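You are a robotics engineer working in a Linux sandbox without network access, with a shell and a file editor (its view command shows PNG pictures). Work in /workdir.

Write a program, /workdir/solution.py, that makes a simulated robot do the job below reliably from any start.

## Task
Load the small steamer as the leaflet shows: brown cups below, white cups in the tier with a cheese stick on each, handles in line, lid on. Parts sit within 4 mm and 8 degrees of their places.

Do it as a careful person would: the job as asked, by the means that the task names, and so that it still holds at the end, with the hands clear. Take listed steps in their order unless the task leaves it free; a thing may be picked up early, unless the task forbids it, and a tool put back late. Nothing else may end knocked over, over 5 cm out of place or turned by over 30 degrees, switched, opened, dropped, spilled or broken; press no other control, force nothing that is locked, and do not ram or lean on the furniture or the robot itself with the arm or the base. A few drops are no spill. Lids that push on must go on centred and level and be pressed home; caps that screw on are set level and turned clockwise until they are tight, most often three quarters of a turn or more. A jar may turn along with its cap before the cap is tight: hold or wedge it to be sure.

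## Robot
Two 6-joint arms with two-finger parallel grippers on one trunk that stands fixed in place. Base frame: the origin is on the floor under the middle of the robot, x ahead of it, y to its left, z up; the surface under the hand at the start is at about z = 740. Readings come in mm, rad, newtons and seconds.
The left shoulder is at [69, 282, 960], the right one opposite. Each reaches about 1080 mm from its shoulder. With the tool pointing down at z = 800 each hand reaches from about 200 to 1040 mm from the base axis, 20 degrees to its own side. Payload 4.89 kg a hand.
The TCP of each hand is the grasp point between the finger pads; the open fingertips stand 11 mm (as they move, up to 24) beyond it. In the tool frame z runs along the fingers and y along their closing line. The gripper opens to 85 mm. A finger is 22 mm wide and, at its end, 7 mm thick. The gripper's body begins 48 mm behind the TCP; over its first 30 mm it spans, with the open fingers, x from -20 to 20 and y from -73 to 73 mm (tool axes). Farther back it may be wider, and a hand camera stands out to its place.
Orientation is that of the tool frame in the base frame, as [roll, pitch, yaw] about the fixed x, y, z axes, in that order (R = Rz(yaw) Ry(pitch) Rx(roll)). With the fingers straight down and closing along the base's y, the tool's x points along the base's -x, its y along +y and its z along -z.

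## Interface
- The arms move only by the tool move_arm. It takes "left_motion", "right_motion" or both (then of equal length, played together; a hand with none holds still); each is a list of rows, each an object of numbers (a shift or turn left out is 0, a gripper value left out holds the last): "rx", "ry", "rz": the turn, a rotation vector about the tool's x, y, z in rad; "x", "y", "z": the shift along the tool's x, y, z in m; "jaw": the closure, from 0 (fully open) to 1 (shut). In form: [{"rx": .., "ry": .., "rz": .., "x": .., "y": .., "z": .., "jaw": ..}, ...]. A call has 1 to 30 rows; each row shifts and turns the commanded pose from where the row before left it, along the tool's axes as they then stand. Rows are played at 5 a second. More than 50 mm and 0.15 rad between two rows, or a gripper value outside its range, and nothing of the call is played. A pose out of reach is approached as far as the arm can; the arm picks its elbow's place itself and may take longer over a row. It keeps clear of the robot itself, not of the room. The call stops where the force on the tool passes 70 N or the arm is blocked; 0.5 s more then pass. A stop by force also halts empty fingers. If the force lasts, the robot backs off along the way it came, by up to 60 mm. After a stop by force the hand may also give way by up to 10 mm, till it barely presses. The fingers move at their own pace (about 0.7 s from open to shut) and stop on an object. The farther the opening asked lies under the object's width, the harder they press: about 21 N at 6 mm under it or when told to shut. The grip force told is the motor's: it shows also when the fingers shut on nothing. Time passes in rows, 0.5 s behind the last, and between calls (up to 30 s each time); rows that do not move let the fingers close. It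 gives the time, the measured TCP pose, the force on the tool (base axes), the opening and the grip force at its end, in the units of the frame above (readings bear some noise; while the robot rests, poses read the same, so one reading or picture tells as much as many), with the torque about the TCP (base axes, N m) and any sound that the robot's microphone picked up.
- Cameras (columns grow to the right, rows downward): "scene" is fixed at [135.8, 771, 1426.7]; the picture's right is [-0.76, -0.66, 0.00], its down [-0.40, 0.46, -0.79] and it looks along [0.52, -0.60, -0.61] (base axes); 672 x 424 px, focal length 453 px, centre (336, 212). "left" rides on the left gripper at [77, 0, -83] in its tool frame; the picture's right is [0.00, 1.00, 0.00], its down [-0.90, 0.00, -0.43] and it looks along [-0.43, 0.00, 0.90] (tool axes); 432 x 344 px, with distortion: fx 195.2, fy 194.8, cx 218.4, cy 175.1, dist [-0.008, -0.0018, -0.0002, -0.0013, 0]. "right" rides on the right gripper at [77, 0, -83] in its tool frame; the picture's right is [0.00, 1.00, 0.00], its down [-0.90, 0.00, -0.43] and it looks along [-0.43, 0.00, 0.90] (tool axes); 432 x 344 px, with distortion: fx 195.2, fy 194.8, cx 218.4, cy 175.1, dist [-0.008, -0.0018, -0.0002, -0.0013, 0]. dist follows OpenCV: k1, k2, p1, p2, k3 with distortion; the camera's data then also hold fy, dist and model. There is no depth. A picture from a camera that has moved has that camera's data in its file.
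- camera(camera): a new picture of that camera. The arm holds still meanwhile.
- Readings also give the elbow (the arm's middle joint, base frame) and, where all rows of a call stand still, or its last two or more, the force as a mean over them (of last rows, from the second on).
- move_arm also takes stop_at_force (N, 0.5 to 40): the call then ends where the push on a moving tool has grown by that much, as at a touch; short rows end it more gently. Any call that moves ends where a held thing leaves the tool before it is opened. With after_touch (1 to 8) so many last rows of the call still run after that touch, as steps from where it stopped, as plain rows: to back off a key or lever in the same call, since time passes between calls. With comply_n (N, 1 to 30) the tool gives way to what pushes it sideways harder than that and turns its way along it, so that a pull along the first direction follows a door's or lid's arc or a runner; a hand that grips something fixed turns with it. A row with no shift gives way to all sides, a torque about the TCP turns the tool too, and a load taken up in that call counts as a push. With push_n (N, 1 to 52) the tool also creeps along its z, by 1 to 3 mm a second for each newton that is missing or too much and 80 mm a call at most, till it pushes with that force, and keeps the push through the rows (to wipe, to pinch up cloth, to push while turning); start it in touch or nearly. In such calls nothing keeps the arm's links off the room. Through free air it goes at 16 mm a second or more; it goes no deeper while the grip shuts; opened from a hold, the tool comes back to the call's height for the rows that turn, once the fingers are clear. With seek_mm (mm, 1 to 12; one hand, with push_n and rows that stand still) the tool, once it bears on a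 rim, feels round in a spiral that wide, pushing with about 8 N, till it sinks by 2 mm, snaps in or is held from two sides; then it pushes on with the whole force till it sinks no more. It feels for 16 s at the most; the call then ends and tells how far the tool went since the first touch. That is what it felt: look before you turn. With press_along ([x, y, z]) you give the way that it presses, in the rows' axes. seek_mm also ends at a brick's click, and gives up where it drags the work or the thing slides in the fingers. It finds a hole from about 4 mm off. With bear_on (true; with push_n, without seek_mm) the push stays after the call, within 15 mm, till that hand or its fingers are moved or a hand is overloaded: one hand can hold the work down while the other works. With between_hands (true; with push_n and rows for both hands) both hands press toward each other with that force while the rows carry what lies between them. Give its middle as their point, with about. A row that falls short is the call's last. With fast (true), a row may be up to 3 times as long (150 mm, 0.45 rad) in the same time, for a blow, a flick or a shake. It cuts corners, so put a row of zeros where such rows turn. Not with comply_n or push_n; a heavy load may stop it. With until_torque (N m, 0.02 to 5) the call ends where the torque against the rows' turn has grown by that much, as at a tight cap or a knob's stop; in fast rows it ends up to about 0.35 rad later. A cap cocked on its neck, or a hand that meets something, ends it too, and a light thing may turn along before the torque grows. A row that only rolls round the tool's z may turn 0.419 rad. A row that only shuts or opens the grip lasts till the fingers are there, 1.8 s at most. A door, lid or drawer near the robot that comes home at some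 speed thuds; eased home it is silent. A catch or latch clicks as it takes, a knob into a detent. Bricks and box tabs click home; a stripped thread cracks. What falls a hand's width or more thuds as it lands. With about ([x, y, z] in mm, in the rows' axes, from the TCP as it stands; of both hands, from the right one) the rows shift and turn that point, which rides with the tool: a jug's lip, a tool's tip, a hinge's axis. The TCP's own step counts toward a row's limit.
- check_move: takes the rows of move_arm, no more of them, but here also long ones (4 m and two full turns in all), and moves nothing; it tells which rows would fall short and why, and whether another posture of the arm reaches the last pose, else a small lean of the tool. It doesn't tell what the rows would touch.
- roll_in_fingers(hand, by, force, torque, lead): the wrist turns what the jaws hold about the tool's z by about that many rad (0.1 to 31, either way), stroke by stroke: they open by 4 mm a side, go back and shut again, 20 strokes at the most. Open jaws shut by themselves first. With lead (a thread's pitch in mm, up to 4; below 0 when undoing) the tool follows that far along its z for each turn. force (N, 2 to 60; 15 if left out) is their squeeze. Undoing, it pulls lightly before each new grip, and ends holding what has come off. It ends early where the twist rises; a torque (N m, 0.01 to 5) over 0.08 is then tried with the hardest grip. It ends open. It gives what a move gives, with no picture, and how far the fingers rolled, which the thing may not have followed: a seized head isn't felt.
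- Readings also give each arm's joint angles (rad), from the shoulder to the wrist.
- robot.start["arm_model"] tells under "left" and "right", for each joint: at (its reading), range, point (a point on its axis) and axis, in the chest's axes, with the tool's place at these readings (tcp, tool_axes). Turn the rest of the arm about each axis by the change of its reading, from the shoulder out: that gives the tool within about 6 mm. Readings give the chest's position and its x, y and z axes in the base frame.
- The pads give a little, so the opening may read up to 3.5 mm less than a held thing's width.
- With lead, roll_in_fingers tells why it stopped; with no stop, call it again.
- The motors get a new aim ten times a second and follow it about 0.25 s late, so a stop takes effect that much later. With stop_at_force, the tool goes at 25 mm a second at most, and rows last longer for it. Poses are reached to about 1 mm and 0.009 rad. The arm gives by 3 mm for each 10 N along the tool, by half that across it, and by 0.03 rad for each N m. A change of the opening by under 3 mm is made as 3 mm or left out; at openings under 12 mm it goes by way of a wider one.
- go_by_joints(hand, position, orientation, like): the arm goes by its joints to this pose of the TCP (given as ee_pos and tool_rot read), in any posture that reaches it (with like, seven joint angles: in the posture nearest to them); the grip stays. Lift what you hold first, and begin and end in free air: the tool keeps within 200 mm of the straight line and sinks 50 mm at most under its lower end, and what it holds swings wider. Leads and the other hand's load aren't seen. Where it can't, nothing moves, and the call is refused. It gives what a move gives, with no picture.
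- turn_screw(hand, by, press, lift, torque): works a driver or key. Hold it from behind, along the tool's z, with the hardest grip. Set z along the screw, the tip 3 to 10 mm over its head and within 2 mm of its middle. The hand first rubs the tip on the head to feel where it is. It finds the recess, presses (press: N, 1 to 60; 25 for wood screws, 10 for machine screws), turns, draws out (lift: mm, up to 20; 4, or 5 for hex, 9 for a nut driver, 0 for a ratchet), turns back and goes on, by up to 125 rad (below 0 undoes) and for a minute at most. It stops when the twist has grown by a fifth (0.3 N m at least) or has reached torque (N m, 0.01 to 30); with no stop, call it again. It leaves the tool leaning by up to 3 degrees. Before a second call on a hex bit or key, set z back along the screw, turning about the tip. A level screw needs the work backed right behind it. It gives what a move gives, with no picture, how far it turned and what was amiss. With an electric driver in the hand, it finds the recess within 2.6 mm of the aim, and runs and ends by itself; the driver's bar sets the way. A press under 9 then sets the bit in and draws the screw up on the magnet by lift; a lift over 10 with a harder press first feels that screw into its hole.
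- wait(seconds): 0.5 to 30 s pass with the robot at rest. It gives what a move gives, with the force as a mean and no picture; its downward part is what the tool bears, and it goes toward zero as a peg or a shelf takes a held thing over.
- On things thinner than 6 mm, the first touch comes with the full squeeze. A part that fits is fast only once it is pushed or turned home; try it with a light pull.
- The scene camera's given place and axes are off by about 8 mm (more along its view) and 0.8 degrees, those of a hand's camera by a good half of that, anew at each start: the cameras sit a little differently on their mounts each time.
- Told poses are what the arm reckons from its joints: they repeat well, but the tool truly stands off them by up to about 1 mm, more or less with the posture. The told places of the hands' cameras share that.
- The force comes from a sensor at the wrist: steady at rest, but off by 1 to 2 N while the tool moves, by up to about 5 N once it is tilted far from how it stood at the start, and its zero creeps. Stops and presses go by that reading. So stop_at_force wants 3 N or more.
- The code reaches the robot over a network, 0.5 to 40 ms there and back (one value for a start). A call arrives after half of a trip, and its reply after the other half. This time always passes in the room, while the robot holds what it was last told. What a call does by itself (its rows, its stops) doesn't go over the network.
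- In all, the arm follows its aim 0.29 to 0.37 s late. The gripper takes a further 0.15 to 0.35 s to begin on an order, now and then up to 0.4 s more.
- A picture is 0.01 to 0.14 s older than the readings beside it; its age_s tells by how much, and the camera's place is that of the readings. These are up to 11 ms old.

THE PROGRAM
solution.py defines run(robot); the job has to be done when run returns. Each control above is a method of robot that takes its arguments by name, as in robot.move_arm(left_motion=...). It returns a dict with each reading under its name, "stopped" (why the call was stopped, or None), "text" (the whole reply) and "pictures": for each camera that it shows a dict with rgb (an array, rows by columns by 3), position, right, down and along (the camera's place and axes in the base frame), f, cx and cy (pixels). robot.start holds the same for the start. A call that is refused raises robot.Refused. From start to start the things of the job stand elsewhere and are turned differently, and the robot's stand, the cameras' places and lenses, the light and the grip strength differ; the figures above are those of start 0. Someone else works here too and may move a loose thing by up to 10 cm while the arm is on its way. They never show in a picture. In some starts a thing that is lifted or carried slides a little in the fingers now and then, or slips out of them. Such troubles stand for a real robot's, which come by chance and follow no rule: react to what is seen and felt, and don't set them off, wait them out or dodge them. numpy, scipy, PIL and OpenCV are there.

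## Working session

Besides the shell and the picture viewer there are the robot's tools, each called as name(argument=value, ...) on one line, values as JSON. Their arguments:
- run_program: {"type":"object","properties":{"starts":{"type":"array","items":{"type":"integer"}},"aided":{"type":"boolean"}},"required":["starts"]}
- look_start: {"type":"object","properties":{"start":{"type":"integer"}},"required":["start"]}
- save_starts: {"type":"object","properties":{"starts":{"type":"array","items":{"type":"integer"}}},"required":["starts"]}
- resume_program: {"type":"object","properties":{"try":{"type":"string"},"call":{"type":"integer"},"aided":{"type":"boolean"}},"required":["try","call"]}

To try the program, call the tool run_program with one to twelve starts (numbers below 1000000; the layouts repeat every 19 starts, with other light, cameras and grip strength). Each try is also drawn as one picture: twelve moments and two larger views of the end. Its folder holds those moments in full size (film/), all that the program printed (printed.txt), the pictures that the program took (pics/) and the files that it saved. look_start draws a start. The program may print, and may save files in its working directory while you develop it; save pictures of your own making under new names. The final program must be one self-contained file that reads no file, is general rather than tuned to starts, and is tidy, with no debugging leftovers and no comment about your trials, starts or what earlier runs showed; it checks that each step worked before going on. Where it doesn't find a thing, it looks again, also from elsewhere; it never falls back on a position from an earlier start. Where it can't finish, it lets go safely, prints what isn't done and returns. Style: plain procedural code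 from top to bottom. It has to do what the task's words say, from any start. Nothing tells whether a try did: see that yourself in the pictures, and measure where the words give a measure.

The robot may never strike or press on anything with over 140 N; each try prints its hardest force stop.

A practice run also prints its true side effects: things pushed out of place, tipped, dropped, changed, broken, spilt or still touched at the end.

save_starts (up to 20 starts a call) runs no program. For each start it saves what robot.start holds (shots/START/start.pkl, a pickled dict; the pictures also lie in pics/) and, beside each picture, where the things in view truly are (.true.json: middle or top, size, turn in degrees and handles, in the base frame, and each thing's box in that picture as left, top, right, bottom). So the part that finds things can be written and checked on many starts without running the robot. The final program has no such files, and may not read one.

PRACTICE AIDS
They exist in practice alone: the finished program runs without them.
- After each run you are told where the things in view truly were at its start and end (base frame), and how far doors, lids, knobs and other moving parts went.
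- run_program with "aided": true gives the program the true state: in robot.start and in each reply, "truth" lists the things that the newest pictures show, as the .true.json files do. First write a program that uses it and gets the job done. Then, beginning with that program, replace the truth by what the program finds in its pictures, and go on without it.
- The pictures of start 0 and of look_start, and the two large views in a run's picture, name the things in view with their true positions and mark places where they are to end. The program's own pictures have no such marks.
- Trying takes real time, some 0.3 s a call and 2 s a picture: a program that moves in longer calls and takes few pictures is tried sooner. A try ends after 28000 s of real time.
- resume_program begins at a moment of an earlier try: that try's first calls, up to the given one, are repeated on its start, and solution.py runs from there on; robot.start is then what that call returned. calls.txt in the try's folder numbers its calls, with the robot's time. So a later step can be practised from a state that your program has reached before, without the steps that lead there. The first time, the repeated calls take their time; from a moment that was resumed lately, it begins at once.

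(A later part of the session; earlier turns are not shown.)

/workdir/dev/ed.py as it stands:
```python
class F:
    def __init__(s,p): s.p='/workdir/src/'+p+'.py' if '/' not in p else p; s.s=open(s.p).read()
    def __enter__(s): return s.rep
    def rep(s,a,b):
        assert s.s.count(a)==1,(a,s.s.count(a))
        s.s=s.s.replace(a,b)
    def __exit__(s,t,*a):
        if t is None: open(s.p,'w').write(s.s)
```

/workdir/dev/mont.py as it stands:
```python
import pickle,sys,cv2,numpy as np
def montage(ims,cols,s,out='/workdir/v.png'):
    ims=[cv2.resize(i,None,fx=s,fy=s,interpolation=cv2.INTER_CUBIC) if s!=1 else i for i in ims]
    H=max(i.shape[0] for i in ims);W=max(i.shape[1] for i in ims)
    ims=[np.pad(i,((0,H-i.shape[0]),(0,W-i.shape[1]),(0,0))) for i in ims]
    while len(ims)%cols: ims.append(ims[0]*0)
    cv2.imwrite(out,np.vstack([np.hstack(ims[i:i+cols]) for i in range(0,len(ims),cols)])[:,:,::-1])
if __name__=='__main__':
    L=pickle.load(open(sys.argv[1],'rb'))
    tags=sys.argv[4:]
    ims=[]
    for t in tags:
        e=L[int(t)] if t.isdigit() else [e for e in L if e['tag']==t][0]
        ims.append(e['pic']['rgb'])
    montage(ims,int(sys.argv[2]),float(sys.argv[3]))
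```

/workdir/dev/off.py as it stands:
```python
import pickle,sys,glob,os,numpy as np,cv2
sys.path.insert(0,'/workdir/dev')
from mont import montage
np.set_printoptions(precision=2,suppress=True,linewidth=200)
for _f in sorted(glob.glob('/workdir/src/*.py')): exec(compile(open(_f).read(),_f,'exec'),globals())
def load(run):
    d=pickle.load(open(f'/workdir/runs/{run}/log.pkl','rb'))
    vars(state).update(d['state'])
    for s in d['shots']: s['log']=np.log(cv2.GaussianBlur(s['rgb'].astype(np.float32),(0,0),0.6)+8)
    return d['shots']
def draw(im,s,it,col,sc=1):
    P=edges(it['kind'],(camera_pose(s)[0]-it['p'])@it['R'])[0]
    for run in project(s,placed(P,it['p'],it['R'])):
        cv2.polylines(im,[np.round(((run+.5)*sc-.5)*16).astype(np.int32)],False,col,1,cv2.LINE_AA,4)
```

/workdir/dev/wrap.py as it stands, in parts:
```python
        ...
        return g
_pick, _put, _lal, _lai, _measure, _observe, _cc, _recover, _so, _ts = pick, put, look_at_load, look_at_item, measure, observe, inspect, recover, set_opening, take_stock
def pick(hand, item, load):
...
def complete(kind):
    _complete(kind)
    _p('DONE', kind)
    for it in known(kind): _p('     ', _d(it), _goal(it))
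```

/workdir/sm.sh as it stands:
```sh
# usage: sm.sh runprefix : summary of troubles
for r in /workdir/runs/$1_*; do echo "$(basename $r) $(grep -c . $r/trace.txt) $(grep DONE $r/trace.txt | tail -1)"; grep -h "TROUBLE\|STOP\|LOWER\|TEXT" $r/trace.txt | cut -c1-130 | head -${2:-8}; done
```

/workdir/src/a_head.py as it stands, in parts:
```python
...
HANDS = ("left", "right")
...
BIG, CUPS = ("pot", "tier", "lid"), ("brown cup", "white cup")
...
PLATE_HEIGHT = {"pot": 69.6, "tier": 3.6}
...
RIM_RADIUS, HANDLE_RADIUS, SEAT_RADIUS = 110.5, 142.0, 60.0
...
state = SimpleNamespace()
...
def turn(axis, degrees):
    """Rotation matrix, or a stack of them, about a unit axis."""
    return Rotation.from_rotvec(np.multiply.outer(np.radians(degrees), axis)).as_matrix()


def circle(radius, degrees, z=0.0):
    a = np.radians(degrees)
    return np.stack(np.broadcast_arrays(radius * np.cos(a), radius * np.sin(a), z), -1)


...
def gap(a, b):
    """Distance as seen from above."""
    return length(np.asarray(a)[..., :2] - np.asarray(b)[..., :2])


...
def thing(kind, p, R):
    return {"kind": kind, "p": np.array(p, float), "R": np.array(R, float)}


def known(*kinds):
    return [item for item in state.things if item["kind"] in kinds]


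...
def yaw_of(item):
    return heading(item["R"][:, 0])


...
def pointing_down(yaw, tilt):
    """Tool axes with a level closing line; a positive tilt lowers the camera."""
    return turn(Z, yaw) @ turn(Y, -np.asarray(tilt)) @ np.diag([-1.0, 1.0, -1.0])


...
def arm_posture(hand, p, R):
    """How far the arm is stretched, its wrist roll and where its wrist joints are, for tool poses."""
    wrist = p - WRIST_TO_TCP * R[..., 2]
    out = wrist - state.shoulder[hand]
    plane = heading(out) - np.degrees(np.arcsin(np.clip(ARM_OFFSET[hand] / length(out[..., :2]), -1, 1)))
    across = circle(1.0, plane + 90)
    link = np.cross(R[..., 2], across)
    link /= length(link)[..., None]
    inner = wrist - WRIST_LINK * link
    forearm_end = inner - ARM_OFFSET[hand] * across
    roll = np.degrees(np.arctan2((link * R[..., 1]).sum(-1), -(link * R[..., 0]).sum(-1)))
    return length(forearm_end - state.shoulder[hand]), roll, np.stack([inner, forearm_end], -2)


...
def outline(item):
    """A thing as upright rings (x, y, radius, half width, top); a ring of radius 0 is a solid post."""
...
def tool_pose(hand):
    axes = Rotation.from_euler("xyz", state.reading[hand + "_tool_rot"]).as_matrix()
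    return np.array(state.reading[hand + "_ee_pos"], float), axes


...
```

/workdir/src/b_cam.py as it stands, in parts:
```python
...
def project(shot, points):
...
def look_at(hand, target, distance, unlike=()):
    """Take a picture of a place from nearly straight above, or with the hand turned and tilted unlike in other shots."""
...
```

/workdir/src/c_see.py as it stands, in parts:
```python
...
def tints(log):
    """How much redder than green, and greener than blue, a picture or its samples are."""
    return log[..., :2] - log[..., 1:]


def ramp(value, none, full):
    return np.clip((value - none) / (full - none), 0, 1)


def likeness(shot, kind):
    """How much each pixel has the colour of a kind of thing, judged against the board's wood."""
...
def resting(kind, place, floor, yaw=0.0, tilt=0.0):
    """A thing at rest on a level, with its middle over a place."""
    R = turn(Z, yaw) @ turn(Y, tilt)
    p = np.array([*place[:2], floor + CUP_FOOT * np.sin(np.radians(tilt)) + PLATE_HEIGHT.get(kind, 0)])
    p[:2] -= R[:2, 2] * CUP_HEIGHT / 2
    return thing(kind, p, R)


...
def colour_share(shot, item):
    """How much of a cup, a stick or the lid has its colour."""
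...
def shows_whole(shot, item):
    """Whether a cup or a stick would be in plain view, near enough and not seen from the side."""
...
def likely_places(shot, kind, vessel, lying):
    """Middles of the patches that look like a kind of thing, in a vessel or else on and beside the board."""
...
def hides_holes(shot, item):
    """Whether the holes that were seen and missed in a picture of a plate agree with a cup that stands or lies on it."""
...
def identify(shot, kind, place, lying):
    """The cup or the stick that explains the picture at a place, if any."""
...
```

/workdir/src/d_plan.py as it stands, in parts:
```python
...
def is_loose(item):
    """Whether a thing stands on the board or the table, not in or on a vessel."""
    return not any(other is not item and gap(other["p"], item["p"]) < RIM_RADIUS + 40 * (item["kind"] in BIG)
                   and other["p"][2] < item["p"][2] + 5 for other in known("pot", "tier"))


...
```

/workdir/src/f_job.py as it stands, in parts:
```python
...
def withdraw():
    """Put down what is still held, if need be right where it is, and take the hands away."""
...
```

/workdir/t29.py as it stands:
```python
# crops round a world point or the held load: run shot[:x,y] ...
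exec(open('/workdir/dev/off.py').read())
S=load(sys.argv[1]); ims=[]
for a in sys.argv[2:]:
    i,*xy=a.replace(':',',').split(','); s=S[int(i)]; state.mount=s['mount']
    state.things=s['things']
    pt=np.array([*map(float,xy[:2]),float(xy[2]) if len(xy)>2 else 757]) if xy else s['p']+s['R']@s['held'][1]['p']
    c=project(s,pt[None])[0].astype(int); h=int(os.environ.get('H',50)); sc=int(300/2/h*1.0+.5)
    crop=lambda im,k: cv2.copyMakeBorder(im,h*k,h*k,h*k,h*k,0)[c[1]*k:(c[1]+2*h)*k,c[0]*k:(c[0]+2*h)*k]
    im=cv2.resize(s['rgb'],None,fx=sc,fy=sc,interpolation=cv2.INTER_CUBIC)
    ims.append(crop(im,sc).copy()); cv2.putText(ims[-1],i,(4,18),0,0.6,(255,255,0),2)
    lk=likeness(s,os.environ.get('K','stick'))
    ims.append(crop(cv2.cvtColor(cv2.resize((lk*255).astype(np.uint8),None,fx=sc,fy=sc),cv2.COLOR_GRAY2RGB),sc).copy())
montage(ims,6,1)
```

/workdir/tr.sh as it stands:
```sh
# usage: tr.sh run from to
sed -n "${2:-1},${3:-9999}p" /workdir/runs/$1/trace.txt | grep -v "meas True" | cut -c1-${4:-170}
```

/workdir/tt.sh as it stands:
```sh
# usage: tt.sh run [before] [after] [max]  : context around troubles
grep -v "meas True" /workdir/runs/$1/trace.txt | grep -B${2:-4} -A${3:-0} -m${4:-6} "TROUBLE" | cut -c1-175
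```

```bash
cd /workdir && ls runs/ && ls runs/022 && cat tr.sh tt.sh sm.sh && cat t29.py && sed -n 1,80p dev/off.py
```

```text
002_start8
003_start0
004_start0
004_start11
005_start0
006_start6
006_start9
007_start0
008_start10
008_start3
008_start5
008_start6
008_start8
009_start12
009_start6
009_start8
009_start9
010_start0
011_start0
012_start0
012_start1
012_start2
013_start0
014_start0
015_start0
015_start1
015_start2
015_start3
016_start2
016_start4
016_start5
016_start6
017_start10
017_start7
017_start8
017_start9
018_start11
018_start7
018_start8
018_start9
019_start12
019_start13
019_start14
019_start15
020_start13
020_start16
020_start17
020_start18
021_start17
022_start19
022_start20
022_start21
022_start22
022_start23
022_start24
022_start25
022_start26
022_start27
022_start28ls: cannot access 'runs/022': No such file or directory
```

```bash
cd /workdir && grep -n "GONE\|TROUBLE" runs/022/*19*/trace.txt | head -40
```

```text
grep: runs/022/*19*/trace.txt: No such file or directory
```

```bash
cd /workdir && cat tr.sh tt.sh sm.sh && cat t29.py && sed -n 1,80p dev/off.py; grep -n "GONE\|TROUBLE" runs/022_start19/trace.txt | head -40
```

```text
# usage: tr.sh run from to
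sed -n "${2:-1},${3:-9999}p" /workdir/runs/$1/trace.txt | grep -v "meas True" | cut -c1-${4:-170}
# usage: tt.sh run [before] [after] [max]  : context around troubles
grep -v "meas True" /workdir/runs/$1/trace.txt | grep -B${2:-4} -A${3:-0} -m${4:-6} "TROUBLE" | cut -c1-175
# usage: sm.sh runprefix : summary of troubles
for r in /workdir/runs/$1_*; do echo "$(basename $r) $(grep -c . $r/trace.txt) $(grep DONE $r/trace.txt | tail -1)"; grep -h "TROUBLE\|STOP\|LOWER\|TEXT" $r/trace.txt | cut -c1-130 | head -${2:-8}; done
# crops round a world point or the held load: run shot[:x,y] ...
exec(open('/workdir/dev/off.py').read())
S=load(sys.argv[1]); ims=[]
for a in sys.argv[2:]:
    i,*xy=a.replace(':',',').split(','); s=S[int(i)]; state.mount=s['mount']
    state.things=s['things']
    pt=np.array([*map(float,xy[:2]),float(xy[2]) if len(xy)>2 else 757]) if xy else s['p']+s['R']@s['held'][1]['p']
    c=project(s,pt[None])[0].astype(int); h=int(os.environ.get('H',50)); sc=int(300/2/h*1.0+.5)
    crop=lambda im,k: cv2.copyMakeBorder(im,h*k,h*k,h*k,h*k,0)[c[1]*k:(c[1]+2*h)*k,c[0]*k:(c[0]+2*h)*k]
    im=cv2.resize(s['rgb'],None,fx=sc,fy=sc,interpolation=cv2.INTER_CUBIC)
    ims.append(crop(im,sc).copy()); cv2.putText(ims[-1],i,(4,18),0,0.6,(255,255,0),2)
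    lk=likeness(s,os.environ.get('K','stick'))
    ims.append(crop(cv2.cvtColor(cv2.resize((lk*255).astype(np.uint8),None,fx=sc,fy=sc),cv2.COLOR_GRAY2RGB),sc).copy())
montage(ims,6,1)
import pickle,sys,glob,os,numpy as np,cv2
sys.path.insert(0,'/workdir/dev')
from mont import montage
np.set_printoptions(precision=2,suppress=True,linewidth=200)
for _f in sorted(glob.glob('/workdir/src/*.py')): exec(compile(open(_f).read(),_f,'exec'),globals())
def load(run):
    d=pickle.load(open(f'/workdir/runs/{run}/log.pkl','rb'))
    vars(state).update(d['state'])
    for s in d['shots']: s['log']=np.log(cv2.GaussianBlur(s['rgb'].astype(np.float32),(0,0),0.6)+8)
    return d['shots']
def draw(im,s,it,col,sc=1):
    P=edges(it['kind'],(camera_pose(s)[0]-it['p'])@it['R'])[0]
    for run in project(s,placed(P,it['p'],it['R'])):
        cv2.polylines(im,[np.round(((run+.5)*sc-.5)*16).astype(np.int32)],False,col,1,cv2.LINE_AA,4)
43:[129 s32 286]   - GONE stick [556.  -63.2 752. ] [0.94, 0.86] err[  23.  -175.2    0.5] yaw+53 tilt 0/0
122:[272 s58 557]   - GONE stick [549.4  48.4 752. ] [0.87, 0.82] err[ 16.4 -63.6   0.5] yaw-61 tilt 0/0
181:[376 s77 724]   - GONE stick [828.4  47.8 895.8] [0.9, 0.75] err[ -0.6 -60.2   0.3] yaw-60 tilt 0/0
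183:[376 s77 724] TROUBLE a stick is missing
189:[382 s79 742]   - GONE stick [775.3  17.6 895.3] [0.77, 0.64] err[ 51.3 -29.4  -0.2] yaw+60 tilt 0/0
190:[382 s79 742]   - GONE stick [724.2  47.9 895.3] [0.83, 0.96] err[ 0.2  0.9 -0.2] yaw+0 tilt 0/0
192:[417 s94 810] TROUBLE a stick is missing
201:[424 s97 832]   - GONE stick [723.3  46.7 895.6] [0.93, 1.0] err[-0.7 -0.3  0.1] yaw+2 tilt 0/0
202:[424 s97 832]   - GONE stick [775.5  17.5 895.6] [0.91, 1.0] err[ 51.5 -29.5   0.1] yaw+61 tilt 0/0
204:[424 s97 832] TROUBLE a stick is missing
209:[430 s99 850]   - GONE stick [724.4 107.5 895.8] [0.84, 0.64] err[ 0.4 -0.5  0.3] yaw-1 tilt 0/0
211:[465 s114 916] TROUBLE a stick is missing
```

```bash
cd /workdir && rm -f v.png && H=70 python3 t29.py 022_start19 77:776,78,905 79:776,78,905 97:776,78,905 99:776,78,905 32:556,-63,760 58:549,48,760; ls v.png
```

```text
v.png
```

View /workdir/v.png

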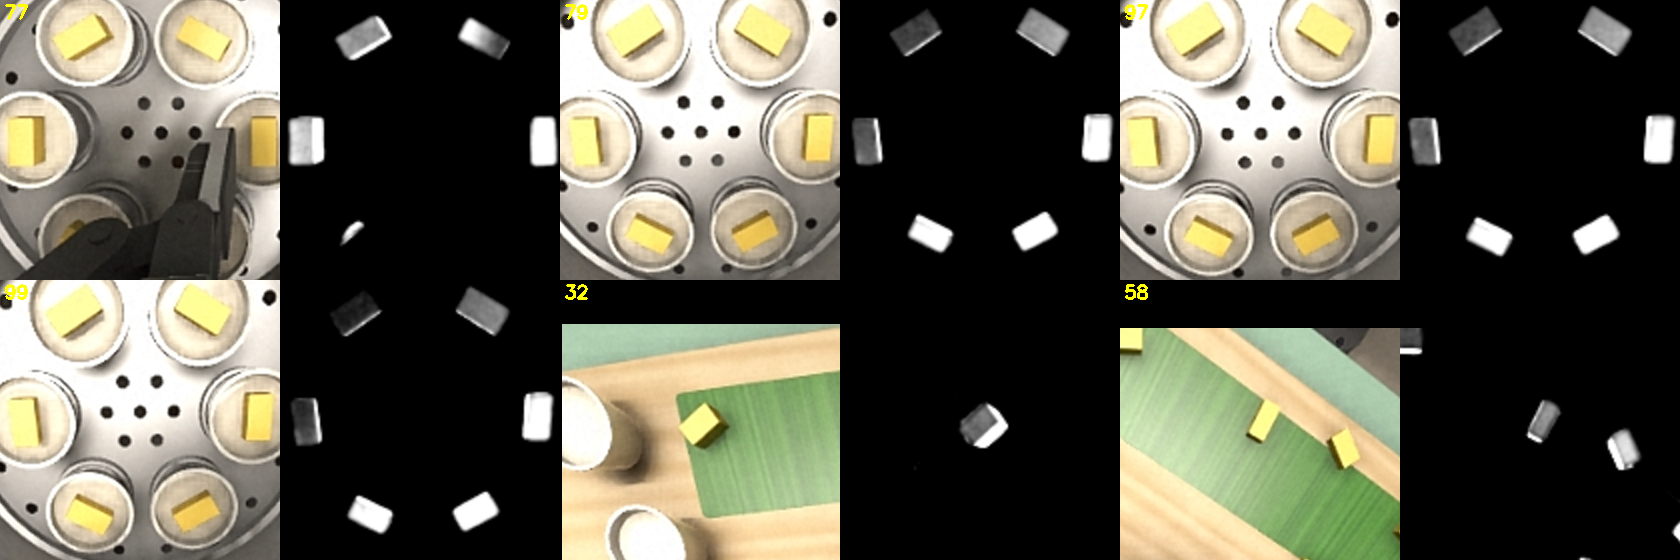

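```bash
cd /workdir && cat > t40.py <<'E'
exec(open('/workdir/dev/off.py').read())
S=load('022_start19')
print(state.wood)
for i in (77,79,97,99):
    s=S[i]; state.mount=s['mount']
    for t in s['truth']:
        if 'stick' in t['name']:
            p=np.array(t['centre'])+[0,0,5]
            c=project(s,p[None])[0].round().astype(int)
            if 0<=c[0]<432 and 0<=c[1]<344:
                print(i,p,s['rgb'][c[1],c[0]],tints(s['log'])[c[1],c[0]]-state.wood[s['hand']],likeness(s,'stick')[c[1],c[0]])
E
python3 t40.py
```

```text
{'left': array([0.16, 0.28], dtype=float32), 'right': array([0.15, 0.28], dtype=float32)}
77 [724. 108. 906.] [44 42 37] [-0.13 -0.19] 0.0
77 [724.  47. 906.] [210 174  75] [0.02 0.49] 1.0
77 [775. 139. 906.] [39 37 33] [-0.11 -0.19] 0.0
77 [829. 108. 906.] [255 250 136] [-0.14  0.3 ] 0.8482835
79 [724. 108. 906.] [253 246 142] [-0.13  0.24] 0.6286994
79 [724.  47. 906.] [255 255 158] [-0.16  0.18] 0.2692228
79 [775. 139. 906.] [255 236 116] [-0.08  0.39] 1.0
79 [829. 108. 906.] [233 193  81] [0.02 0.53] 1.0
97 [724. 108. 906.] [254 246 143] [-0.13  0.24] 0.61850244
97 [724.  47. 906.] [255 253 158] [-0.16  0.17] 0.2881558
97 [775. 139. 906.] [255 233 117] [-0.08  0.38] 1.0
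97 [829. 108. 906.] [232 193  82] [0.02 0.52] 1.0
99 [724. 108. 906.] [255 255 149] [-0.16  0.23] 0.48941886
99 [724.  47. 906.] [255 255 167] [-0.16  0.13] 0.085797824
99 [775. 139. 906.] [255 242 121] [-0.11  0.38] 1.0
99 [829. 108. 906.] [242 203  85] [0.01 0.53] 1.0
```

```bash
cd /workdir && python3 - <<'E'
import sys; sys.path.insert(0,'dev')
from ed import F
with F('c_see') as rep:
    rep('''    if kind == "stick":
        return ramp(yellow - 1.2 * np.maximum(abs(red + 0.06) - 0.08, 0), 0.08, 0.34)
''','''    if kind == "stick":
        overexposed = ramp(shot["log"][..., 1], np.log(243), np.log(260))
        return ramp(yellow * (1 + 1.5 * overexposed) - 1.2 * np.maximum(abs(red + 0.06) - 0.08, 0), 0.08, 0.34)
''')
    rep('''    if kind == "stick":
        yaws, wide, fine, needed = (0, 60, 120), [2, 2, 0, 0, 0, 20], [1.5, 1.5, 0, 0, 0, 8], 0.62
    elif lying:
        yaws, wide, fine, needed = range(0, 360, 30), [7, 7, 0, 0, 0, 15], [2, 2, 0, 0, 0, 5], 0.45
    elif kind == "brown cup":
        yaws, wide, fine, needed = (0,), [4, 4, 0, 0, 0, 0], [1.5, 1.5, 0, 0, 0, 0], 0.5
    else:
        yaws, wide, fine, needed = (0,), [2, 2, 0, 0, 0, 0], [1, 1, 0, 0, 0, 0], 0.2
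    best = None
''','''    if kind == "stick":
        yaws, wide, fine, needed, colour = (0, 60, 120), [2, 2, 0, 0, 0, 20], [1.5, 1.5, 0, 0, 0, 8], 0.62, 0.5
    elif lying:
        yaws, wide, fine, needed = range(0, 360, 30), [7, 7, 0, 0, 0, 15], [2, 2, 0, 0, 0, 5], 0.45
        colour = 0.8 if kind == "white cup" else 0.6
    elif kind == "brown cup":
        yaws, wide, fine, needed, colour = (0,), [4, 4, 0, 0, 0, 0], [1.5, 1.5, 0, 0, 0, 0], 0.5, 0.15
    else:
        yaws, wide, fine, needed, colour = (0,), [2, 2, 0, 0, 0, 0], [1, 1, 0, 0, 0, 0], 0.2, 0.6
    best = None
''')
    rep('''        coloured = colour_share(shot, item) > (0.15 if kind == "brown cup" and not lying else 0.6)
        if strength > needed and coloured and (kind != "white cup" or is_loose(item) or hides_holes(shot, item)):
''','''        coloured = colour_share(shot, item) > colour
        if strength > needed and coloured and (kind != "white cup" or is_loose(item) or hides_holes(shot, item)):
''')
E
cat > t41.py <<'E'
# stick colour share at true sticks, and false stick places, over many runs
exec(open('/workdir/dev/off.py').read())
for run in sys.argv[1:]:
    S=load(run); sh=[]; fp=0; n=0; mx=0
    for s in S[::2]:
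        if not s['truth'] or s['tag'].startswith('look_at<calib'): continue
        state.mount=s['mount']; state.things=s['things']; state.done=s['done']
        if not known('pot') or s['id']<18: continue
        T=[t for t in s['truth'] if 'stick' in t['name']]
        for t in T:
            it=resting('stick',np.array(t['centre']),t['centre'][2]-5.5,t['yaw'])
            if t['tilt']<5 and shows_whole(s,it) and not (s['held'] and s['held'][1]['kind']=='stick' and t['centre'][2]>910): sh.append((round(float(colour_share(s,it)),2),s['id']))
        for pl in likely_places(s,'stick',None,False):
            n+=1
            if not any(gap(pl,k['p'])<15 for k in known('stick')) and not any(gap(pl,t['centre'])<15 for t in T):
                fp+=1
                if identify(s,'stick',pl,False): mx+=1; print('  ident',s['id'],pl)
    print(run,len(sh),sorted(sh)[:5],'places',n,'unexplained',fp,'identified',mx)
E
python3 t41.py 022_start19 022_start20 022_start21 022_start22 022_start23 022_start24 022_start25 022_start26 022_start27 022_start28
```

```text
  ident 34 [558.41 -61.95 760.  ]
  ident 36 [560.03 -61.77 760.  ]
  ident 60 [549.32  50.8  760.  ]
022_start19 54 [(0.0, 120), (0.0, 120), (0.0, 120), (0.0, 120), (0.78, 74)] places 69 unexplained 5 identified 3
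022_start20 32 [(0.96, 78), (0.98, 34), (0.98, 48), (0.99, 26), (0.99, 36)] places 45 unexplained 1 identified 0
022_start21 23 [(0.99, 34), (0.99, 34), (1.0, 18), (1.0, 34), (1.0, 36)] places 46 unexplained 1 identified 0
  ident 36 [663.67 -78.37 760.  ]
  ident 60 [610.1  -19.97 760.  ]
022_start22 19 [(1.0, 18), (1.0, 24), (1.0, 32), (1.0, 34), (1.0, 34)] places 47 unexplained 10 identified 2
022_start23 30 [(0.93, 64), (0.93, 64), (0.99, 24), (0.99, 66), (1.0, 24)] places 60 unexplained 1 identified 0
  ident 26 [500.39  80.9  760.11]
  ident 56 [503.32  90.99 760.11]
  ident 68 [590.73 106.31 760.11]
022_start24 35 [(0.0, 90), (0.0, 90), (0.0, 90), (0.01, 36), (0.21, 30)] places 56 unexplained 4 identified 3
022_start25 39 [(0.0, 94), (0.0, 94), (0.0, 94), (0.99, 62), (1.0, 28)] places 77 unexplained 1 identified 0
022_start26 39 [(0.88, 56), (0.9, 60), (1.0, 18), (1.0, 18), (1.0, 18)] places 71 unexplained 0 identified 0
  ident 50 [571.05 185.6  760.  ]
  ident 62 [604.62  85.93 760.  ]
022_start27 33 [(0.99, 40), (0.99, 60), (1.0, 20), (1.0, 24), (1.0, 24)] places 65 unexplained 7 identified 2
  ident 26 [753.13  91.76 760.  ]
022_start28 28 [(0.95, 60), (0.98, 42), (0.99, 28), (0.99, 62), (1.0, 22)] places 38 unexplained 1 identified 1
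```

```bash
cd /workdir && grep -h "GONE stick" runs/022_start2[0-8]/trace.txt | cut -c1-120; rm -f v.png; H=50 python3 t29.py 022_start24 26:500,81,760 56:503,91,760 68:590,106,760 30:500,81,760 36:500,81,760 24:500,81,760; mv v.png v1.png; H=50 python3 t29.py 022_start22 36:663,-78,760 60:610,-20,760 34:663,-78,760; mv v.png v2.png;  H=50 python3 t29.py 022_start27 50:571,185,760 62:604,86,760 48:571,185,760; python3 -c "
import cv2,numpy as np
a=[cv2.imread(f) for f in ('v1.png','v2.png','v.png')]
cv2.imwrite('v.png',np.vstack(a))"
```

```text
[149 s35 324]   - GONE stick [664.8 -79.1 752. ] [0.91, 1.0] err[53.8 12.9  0.5] yaw-76 tilt 0/0
[117 s30 264]   - GONE stick [572.   52.6 752.1] [0.89, 1.0] err[-1.  -0.4  0.6] yaw-2 tilt 0/0
[151 s36 329]   - GONE stick [ 560.8 -102.2  752.1] [0.85, 0.94] err[-0.2 -0.2  0.6] yaw+2 tilt 0/0
[323 s68 668]   - GONE stick [689.3 147.9 752. ] [0.72, 1.0] err[ 44.3 -12.1   0.5] yaw+26 tilt 0/0
[147 s37 336]   - GONE stick [755.7  89.7 752. ] [0.74, 0.85] err[ -5.3 -82.3   0.5] yaw-76 tilt 0/0Traceback (most recent call last):
  File "/workdir/t29.py", line 11, in <module>
    ims.append(crop(im,sc).copy()); cv2.putText(ims[-1],i,(4,18),0,0.6,(255,255,0),2)
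                                    ~~~~~~~~~~~^^^^^^^^^^^^^^^^^^^^^^^^^^^^^^^^^^^^^^
cv2.error: OpenCV(4.12.0) :-1: error: (-5:Bad argument) in function 'putText'
> Overload resolution failed:
>  - Layout of the output array img is incompatible with cv::Mat
>  - Expected Ptr<cv::UMat> for argument 'img'

mv: cannot stat 'v.png': No such file or directory
Traceback (most recent call last):
  File "/workdir/t29.py", line 11, in <module>
    ims.append(crop(im,sc).copy()); cv2.putText(ims[-1],i,(4,18),0,0.6,(255,255,0),2)
                                    ~~~~~~~~~~~^^^^^^^^^^^^^^^^^^^^^^^^^^^^^^^^^^^^^^
cv2.error: OpenCV(4.12.0) :-1: error: (-5:Bad argument) in function 'putText'
> Overload resolution failed:
>  - Layout of the output array img is incompatible with cv::Mat
>  - Expected Ptr<cv::UMat> for argument 'img'

[ WARN:0@0.047] global loadsave.cpp:275 findDecoder imread_('v.png'): can't open/read file: check file path/integrity
Traceback (most recent call last):
  File "<string>", line 4, in <module>
    cv2.imwrite('v.png',np.vstack(a))
                        ~~~~~~~~~^^^
ValueError: all the input array dimensions except for the concatenation axis must match exactly, but along dimension 1, the array at index 0 has size 1815 and the array at index 1 has size 1800
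```

View /workdir/v.png

```text
The path /workdir/v.png does not exist. Please provide a valid path.
```

```bash
cd /workdir && rm -f v*.png; H=50 python3 t29.py 022_start24 30:572,52,760 36:561,-102,760 26:500,81,760; mv v.png v1.png; H=50 python3 t29.py 022_start22 35:665,-79,760 36:663,-78,760 60:610,-20,760; mv v.png v2.png;  H=50 python3 t29.py 022_start27 50:571,185,760 62:604,86,760 ; mv v.png v3.png; H=50 python3 t29.py 022_start28 37:756,90,760 26:753,92,760 ; python3 -c "
import cv2,numpy as np
a=[cv2.imread(f) for f in ('v1.png','v2.png','v3.png','v.png')]
a=[cv2.resize(x,(1500,250)) for x in a]
cv2.imwrite('v.png',np.vstack(a))"
```

```text
(no output)
```

View /workdir/v.png

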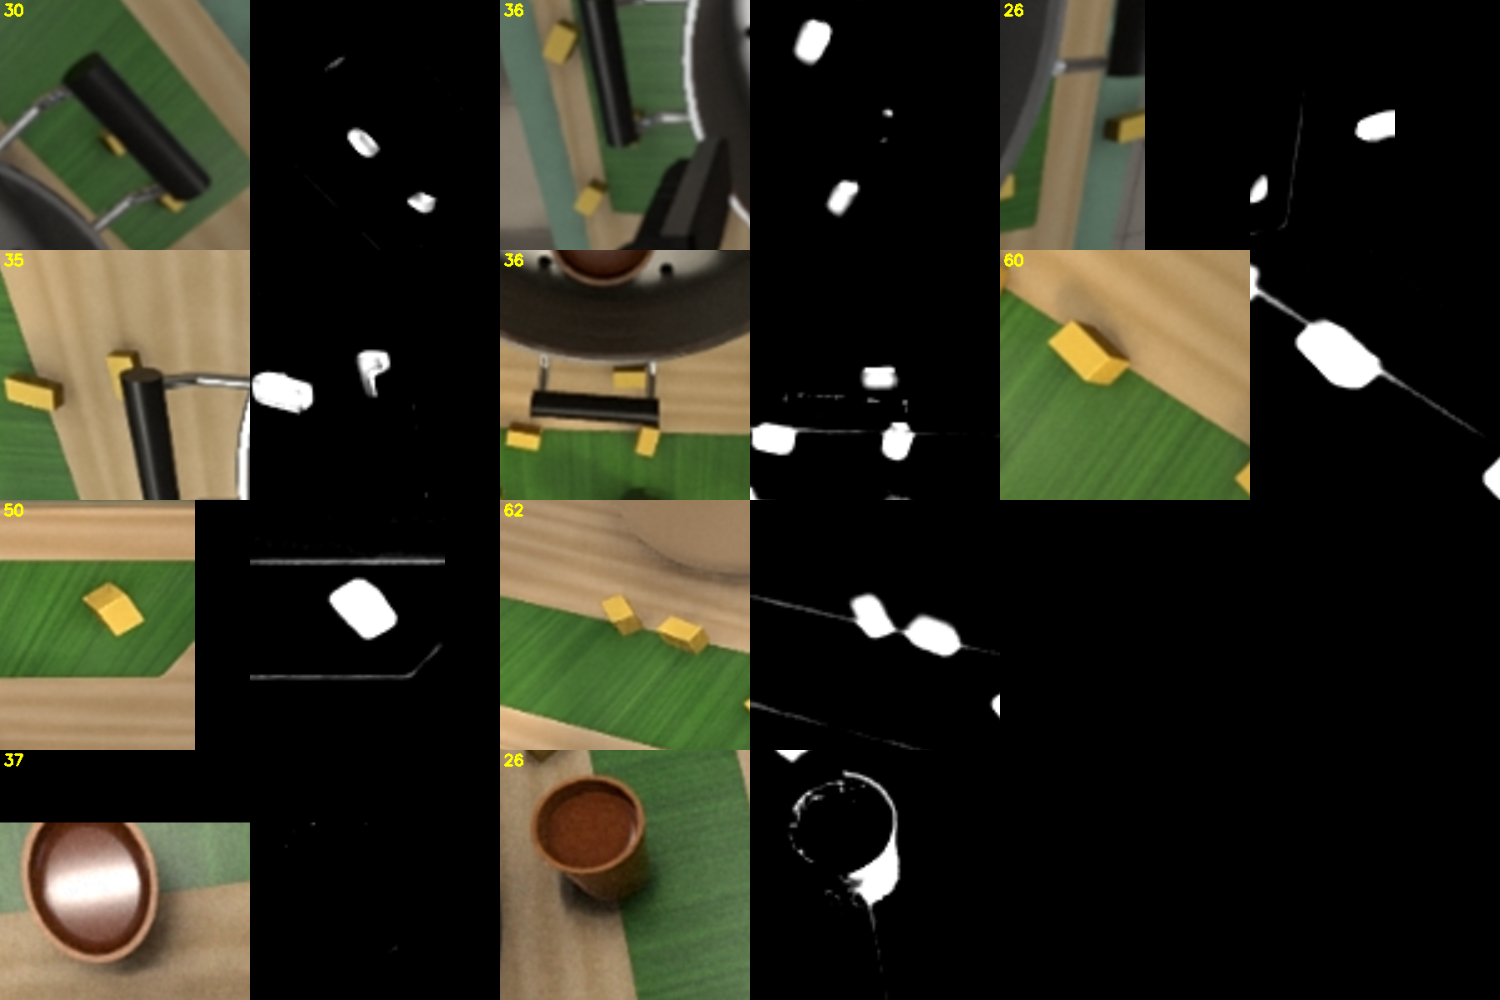

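```bash
cd /workdir && ls shots | head -30 | tr '\n' ' '; ls; cat > t42.py <<'E'
exec(open('/workdir/dev/off.py').read())
runs=sorted(glob.glob('/workdir/runs/01[5-9]_*')+glob.glob('/workdir/runs/02[02]_*'))
L={}
for r in runs:
    n=int(r.split('start')[1]); 
    try: d=pickle.load(open(r+'/log.pkl','rb'))
    except Exception as e: continue
    s=next((s for s in d['shots'] if s['tag'].startswith('look_at_item')),None)
    if s is None: continue
    L[n%19]=dict(things=s['things'],board=d['state']['board'],shoulder=d['state']['shoulder'],mount=d['state']['mount'],margin=d['state'].get('margin'),n=n)
pickle.dump(L,open('layouts.pkl','wb'))
ims=[]
for k in sorted(L):
    l=L[k]; im=np.full((230,400,3),255,np.uint8); B=l['board']
    f=lambda p:(int(200-p[1]*0.38),int(215-(p[0]-480)*0.38))
    cv2.polylines(im,[np.array([f(B['p']+B['R']@[a*198.5,b*460,0]) for a,b in((1,1),(1,-1),(-1,-1),(-1,1))])],True,(150,150,150))
    for t in l['things']:
        c={'pot':(0,0,0),'tier':(0,0,255),'lid':(120,120,120),'brown cup':(150,60,0),'white cup':(0,170,200),'stick':(230,180,0)}[t['kind']]
        if t['kind']=='stick': cv2.line(im,f(t['p']+t['R'][:,1]*10),f(t['p']-t['R'][:,1]*10),c,4)
        else: cv2.circle(im,f(t['p']),int((110 if t['kind'] in BIG else 24)*.38),c,1 if t['kind'] in BIG else -1)
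        if t['kind'] in('pot','tier'):
            for sg in(1,-1): cv2.line(im,f(t['p']+t['R']@[sg*142,30,0]),f(t['p']+t['R']@[sg*142,-30,0]),c,4)
    cv2.putText(im,str(k),(2,14),0,.5,(0,0,0)); ims.append(im)
    print(k,l['n'],B['p'],round(float(yaw_of(B)),1),len(l['things']),l['shoulder']['left'])
montage(ims,4,1)
E
rm -f v.png; python3 t42.py
```

```text
0 1 10 11 12 13 14 15 16 17 18 2 3 4 5 6 7 8 9 build.sh
dev
o1
o2
pics
runs
shots
sm.sh
solution.py
src
src_v0
start0
t1.py
t10.py
t11.py
t12.py
t13.py
t14.py
t15.py
t16.py
t17.py
t18.py
t19.py
t2.py
t20.py
t21.py
t22.py
t23.py
t24.py
t25.py
t26.py
t27.py
t28.py
t29.py
t3.py
t30.py
t31.py
t32.py
t33.py
t34.py
t35.py
t36.py
t4.py
t40.py
t41.py
t5.py
t6.py
t7.py
t8.py
t9.py
t_cams.py
tr.sh
tt.sh
v.png
v1.png
v2.png
v3.png
0 19 [710.34  77.79 752.  ] 0.0 21 [ 60. 420. 960.]
1 20 [809.86  79.61 752.  ] 0.0 21 [ 60.1 419.9 960.2]
2 21 [806.91 -60.69 752.  ] -0.5 21 [ 60.3 420.  959.9]
3 22 [709.51 -20.12 752.  ] 0.0 21 [ 59.9 420.  960.1]
4 23 [804.8   79.58 751.99] -1.0 21 [ 60.1 420.  960.1]
5 24 [710.17 -21.91 752.11] 0.0 21 [ 60.1 419.9 960.1]
6 25 [809.71 -19.32 752.  ] 0.0 21 [ 60.1 419.9 960. ]
7 26 [759.03  81.07 751.99] 0.0 21 [ 60. 420. 960.]
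8 27 [710.36  78.35 752.  ] 0.0 21 [ 60.2 420.  959.9]
9 28 [859.16  79.04 752.  ] 0.0 21 [ 59.9 420.  960. ]
10 10 [859.29  79.81 752.  ] 0.0 21 [ 59.9 420.1 960.1]
11 11 [760.92 -22.04 752.  ] 0.0 21 [ 60.2 420.  960. ]
12 12 [756.88 -64.86 752.  ] 1.0 21 [ 60.1 420.1 960.1]
13 13 [804.13  80.02 752.  ] 0.0 21 [ 60.  419.9 959.9]
14 14 [758.25  55.41 752.  ] 1.5 21 [ 60.  420.  959.9]
15 15 [808.85 129.27 752.  ] 0.0 21 [ 60.  419.9 959.9]
16 16 [809.49  27.7  752.  ] 0.0 21 [ 59.8 419.9 959.9]
17 17 [810.8  -71.93 751.99] 0.0 21 [ 59.8 420.  960.1]
18 18 [810.48  80.09 752.03] 0.0 21 [ 60.  419.9 960. ]
```

View /workdir/v.png

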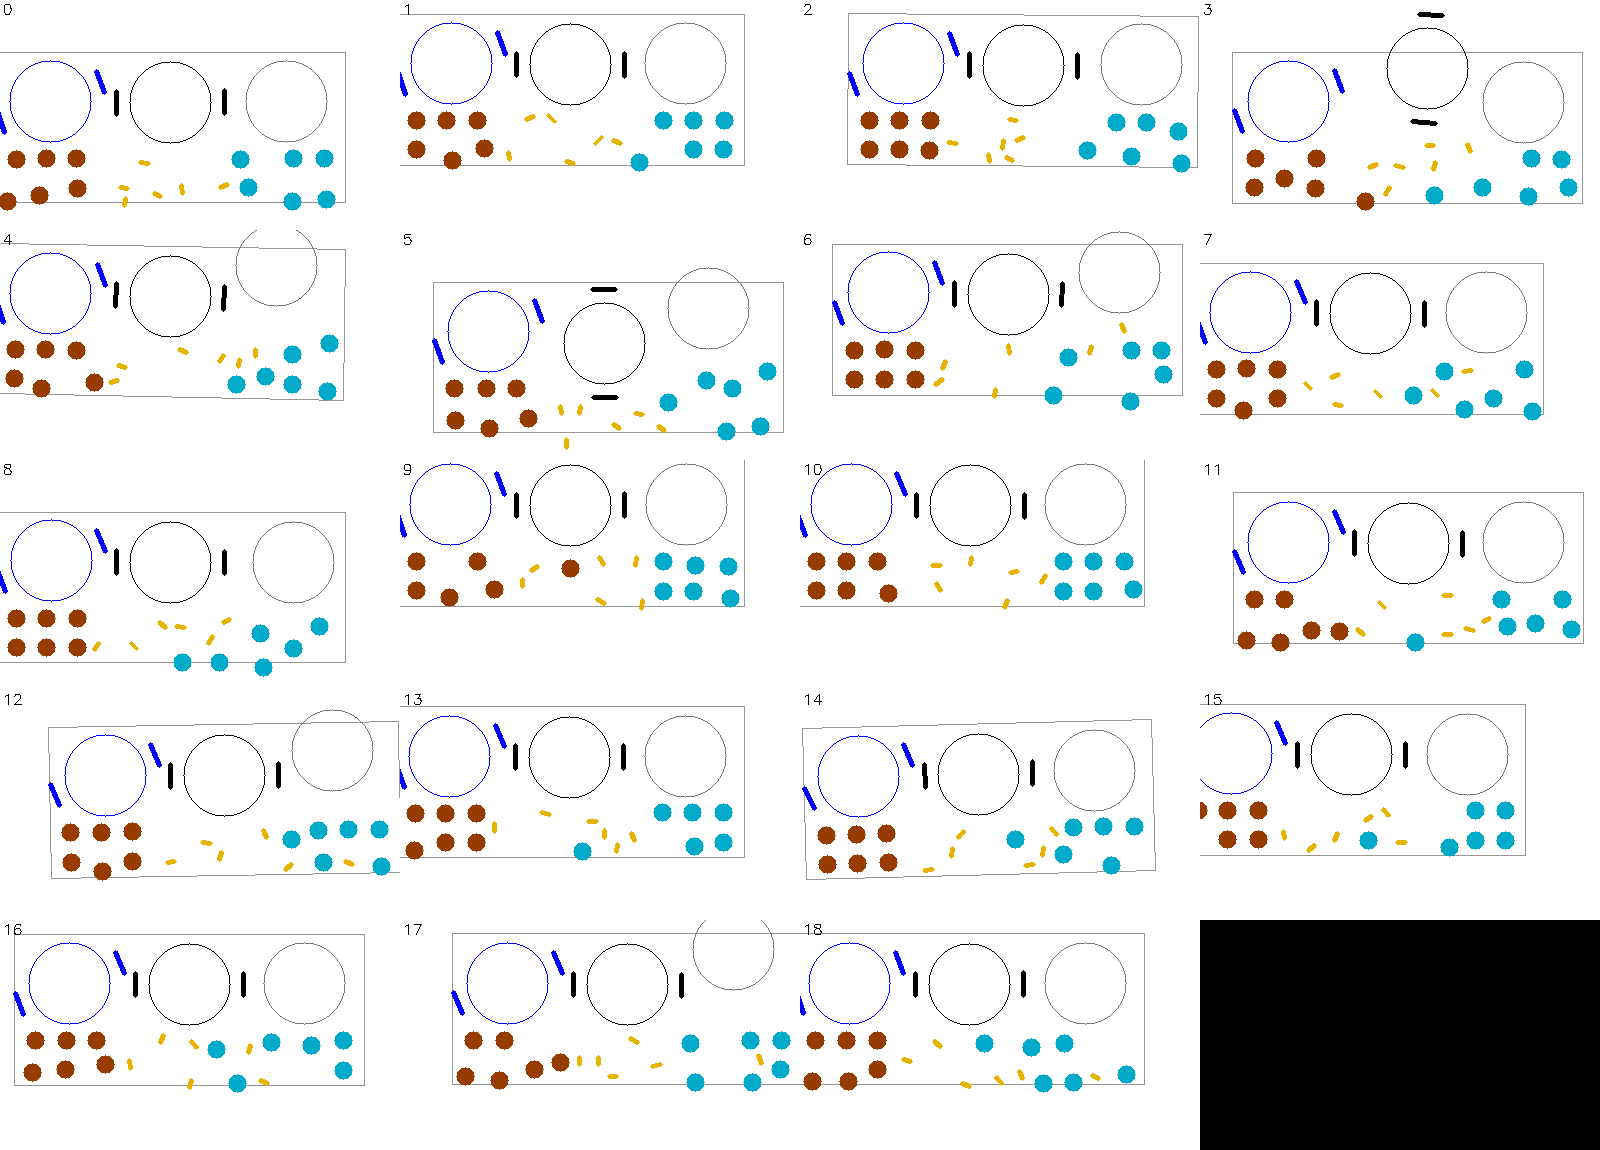

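```bash
cd /workdir && cat > t43.py <<'E'
# planner-only rehearsal on random layouts
exec(open('/workdir/dev/off.py').read())
import copy,time
L=pickle.load(open('layouts.pkl','rb'))
class Ref(Exception): pass
def nominal():
    l=L[10]; B=l['board']; out=[]
    for k in BIG:
        t=next(t for t in l['things'] if t['kind']==k); out.append(thing(k,t['p']-B['p'],t['R']))
    for x in(-82,-160):
        for y in(258,338,418): out.append(thing('brown cup',[x,y,0],np.eye(3))); out.append(thing('white cup',[x,-y+15,0],np.eye(3)))
    for y in np.linspace(-110,110,6): out.append(thing('stick',[-140,y,0],np.eye(3)))
    return out
def free(it,others):
    a=np.array(outline(it))
    for o in others:
        if o is it: continue
        b=np.array(outline(o))
        if (it['kind'] in BIG)!=(o['kind'] in BIG) and 'stick' in (it['kind'],o['kind']):
            if gap(it['p'],o['p'])<RIM_RADIUS+22: return False
            continue
        d=np.hypot(a[:,None,0]-b[:,0],a[:,None,1]-b[:,1])-(a[:,2]+a[:,3])[:,None]-(b[:,2]+b[:,3])
        if d.min()<8: return False
    return True
def layout(seed):
    r=np.random.default_rng(seed); T=nominal()
    for n in list(r.permutation(len(T)))*2:
        it=T[n]
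        for _ in range(2):
            new=thing(it['kind'],it['p']+np.append(r.uniform(-90,90,2),0),turn(Z,r.uniform(-180,180)) if it['kind']!='tier' else it['R'])
            x,y=new['p'][:2]
            if it['kind']=='tier' or not(-225<x<190 and abs(y)<430): continue
            if it['kind'] in CUPS and -210<x<-190: continue
            if it['kind'] in BIG and (x<40 or r.random()<.6): continue
            if free(new,[o for o in T if o is not it]):
                if x<-200: new['p'][2]=-12
                else: new['p'][2]=PLATE_HEIGHT.get(it['kind'],0)
                it.update(new); break
    far=max(t['p'][0] for t in T if t['kind'] in BIG)
    xs=[x for x in (710,760,810,860) if x+far<990 and x+T[0]['p'][0]<945]
    B=np.array([r.choice(xs),r.choice([-70,-20,30,80,130]),752.])
    for t in T: t['p']=t['p']+B; t['range']=300
    return T,B
G=globals(); log=[]
def set_pose(hand,p,R):
    state.reading[hand+'_ee_pos']=p; state.reading[hand+'_tool_rot']=Rotation.from_matrix(R).as_euler('xyz')
def move_through(hand,poses,step=45.0,opening=None,**o):
    set_pose(hand,*poses[-1])
    if opening is not None: state.reading[hand+'_opening']=opening
def set_opening(hand,o): state.reading[hand+'_opening']=o
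def lower(hand,p,R,enough,step=45.): set_pose(hand,p+(4*Z if step<5 else 0),R); return tool_pose(hand)[0][2]
holding=lambda h,l:True
snap=lambda hand:dict(hand=hand,p=tool_pose(hand)[0],R=tool_pose(hand)[1])
look_at_item=lambda h,i:None
look_at_load=lambda h,l:None
confirm=observe=lambda *a:None
measure=lambda *a:True
_rg=regrasp
def regrasp(items): log.append('regrasp '+items[0]['kind']); _rg(items)
_pk=pick
def pick(hand,item,load):
    if load['handicap']>1: log.append('lengthwise')
    _pk(hand,item,load)
def rehearse(seed):
    log.clear(); T,B=layout(seed); l=L[10]
    state.robot=SimpleNamespace(Refused=Ref); state.reading={}
    state.shoulder=l['shoulder']; state.mount=l['mount']; state.table=740.; state.board=thing('board',B,np.eye(3))
    state.things,state.done,state.attempts,state.held,state.strength=T,[],[],None,21.
    for h,p in(('left',[670,325,1076]),('right',[540,-150,1105])):
        set_pose(h,np.array(p,float),pointing_down(0,0)); state.reading[h+'_opening']=85.; state.reading[h+'_grip_force']=0
    try:
        for h in HANDS[::-1]:
            sh=[]
            for n,d in enumerate((260,220,250,210,270,220)): sh.append(look_at(h,known('pot')[0]['p']+circle(40,137*n),d,sh))
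        for k in ["brown cup","tier","white cup","stick","lid"]: complete(k)
        withdraw(); return 'ok'
    except Trouble as e: return 'FAIL '+str(e)
if __name__=='__main__':
    import builtins
    G['print']=lambda m:log.append(m)
    for seed in (range(int(sys.argv[1]),int(sys.argv[2])) if len(sys.argv)==3 else map(int,sys.argv[2:])):
        t=time.time(); res=rehearse(seed)
        builtins.print(seed,res,state.board['p'][:2],known('pot')[0]['p'][:2].round(),round(time.time()-t),list(dict.fromkeys(log))[:4],flush=True)
E
(OMP_NUM_THREADS=1 timeout 550 python3 t43.py 0 40 > o1 2>&1 &) ; OMP_NUM_THREADS=1 timeout 550 python3 t43.py 40 80 > o2 2>&1; sleep 5; cat o1 o2 | grep -c ok; cat o1 o2 | grep -v 'ok.*\[\]$' | cut -c1-230; tail -2 o1
```

```text
40
0 ok [760.  30.] [826.  28.] 15 ['lengthwise']
4 FAIL placing the stick keeps failing [860.  80.] [925.  16.] 33 ['lengthwise', 'regrasp stick', 'Trouble: no stick can be gripped.']
5 FAIL placing the stick keeps failing [860. -20.] [926. -22.] 54 ['regrasp stick', 'Trouble: no stick can be gripped.']
6 ok [860. -70.] [926. -72.] 11 ['lengthwise', 'regrasp stick']
7 ok [760.  80.] [874.  71.] 10 ['lengthwise']
9 ok [760.  80.] [915. 123.] 9 ['lengthwise']
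10 ok [860.  80.] [926.  78.] 10 ['lengthwise']
11 FAIL placing the stick keeps failing [810. 130.] [930. 113.] 33 ['lengthwise', 'regrasp stick', 'Trouble: no stick can be gripped.']
13 FAIL placing the stick keeps failing [760.  30.] [869.  -4.] 36 ['regrasp stick', 'Trouble: no stick can be gripped.']
14 FAIL placing the stick keeps failing [810. 130.] [876. 128.] 31 ['regrasp stick', 'Trouble: no stick can be gripped.']
15 FAIL placing the stick keeps failing [710. 130.] [799. 101.] 92 ['lengthwise', 'regrasp stick', 'Trouble: no stick can be gripped.']
16 FAIL placing the stick keeps failing [710. 130.] [864. 171.] 33 ['regrasp stick', 'Trouble: no stick can be gripped.']
17 ok [710.  30.] [849.  17.] 10 ['lengthwise']
19 ok [810. -20.] [876. -22.] 11 ['lengthwise']
20 ok [710. -20.] [800.  14.] 11 ['lengthwise']
21 FAIL placing the stick keeps failing [810. -70.] [876. -72.] 56 ['regrasp stick', 'Trouble: no stick can be gripped.']
40 ok [710. 130.] [776. 128.] 12 ['lengthwise']
43 ok [710. -20.] [823. -34.] 9 ['lengthwise']
47 FAIL placing the stick keeps failing [760. -20.] [826. -48.] 61 ['regrasp stick', 'Trouble: no stick can be gripped.']
49 ok [810. -70.] [876. -72.] 11 ['lengthwise']
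50 ok [860. -70.] [926. -72.] 10 ['lengthwise']
51 ok [860. 130.] [926. 128.] 8 ['lengthwise']
52 ok [710. -70.] [851. -21.] 10 ['lengthwise']
54 FAIL placing the stick keeps failing [760. -70.] [826. -72.] 35 ['lengthwise', 'regrasp stick', 'Trouble: no stick can be gripped.']
56 FAIL placing the stick keeps failing [760.  30.] [826.  28.] 38 ['lengthwise', 'regrasp stick', 'Trouble: no stick can be gripped.']
57 FAIL placing the stick keeps failing [860. 130.] [926. 128.] 29 ['Trouble: the left hand has no way to [774. 547. 869.].', 'lengthwise', 'regrasp stick', 'Trouble: no stick can be gripped.']
58 FAIL placing the stick keeps failing [860.  30.] [912. -15.] 34 ['lengthwise', 'regrasp stick', 'Trouble: no stick can be gripped.']
59 FAIL placing the stick keeps failing [810.  30.] [903.  51.] 34 ['lengthwise', 'regrasp stick', 'Trouble: no stick can be gripped.']
64 ok [760.  80.] [937. -12.] 9 ['lengthwise']
66 FAIL placing the stick keeps failing [710. -70.] [776. -72.] 39 ['regrasp stick', 'Trouble: no stick can be gripped.']
68 ok [810. -70.] [ 852. -100.] 10 ['lengthwise']
69 ok [760.  30.] [900. -26.] 10 ['lengthwise']
21 FAIL placing the stick keeps failing [810. -70.] [876. -72.] 56 ['regrasp stick', 'Trouble: no stick can be gripped.']
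22 ok [860.  30.] [904.  41.] 10 []
```

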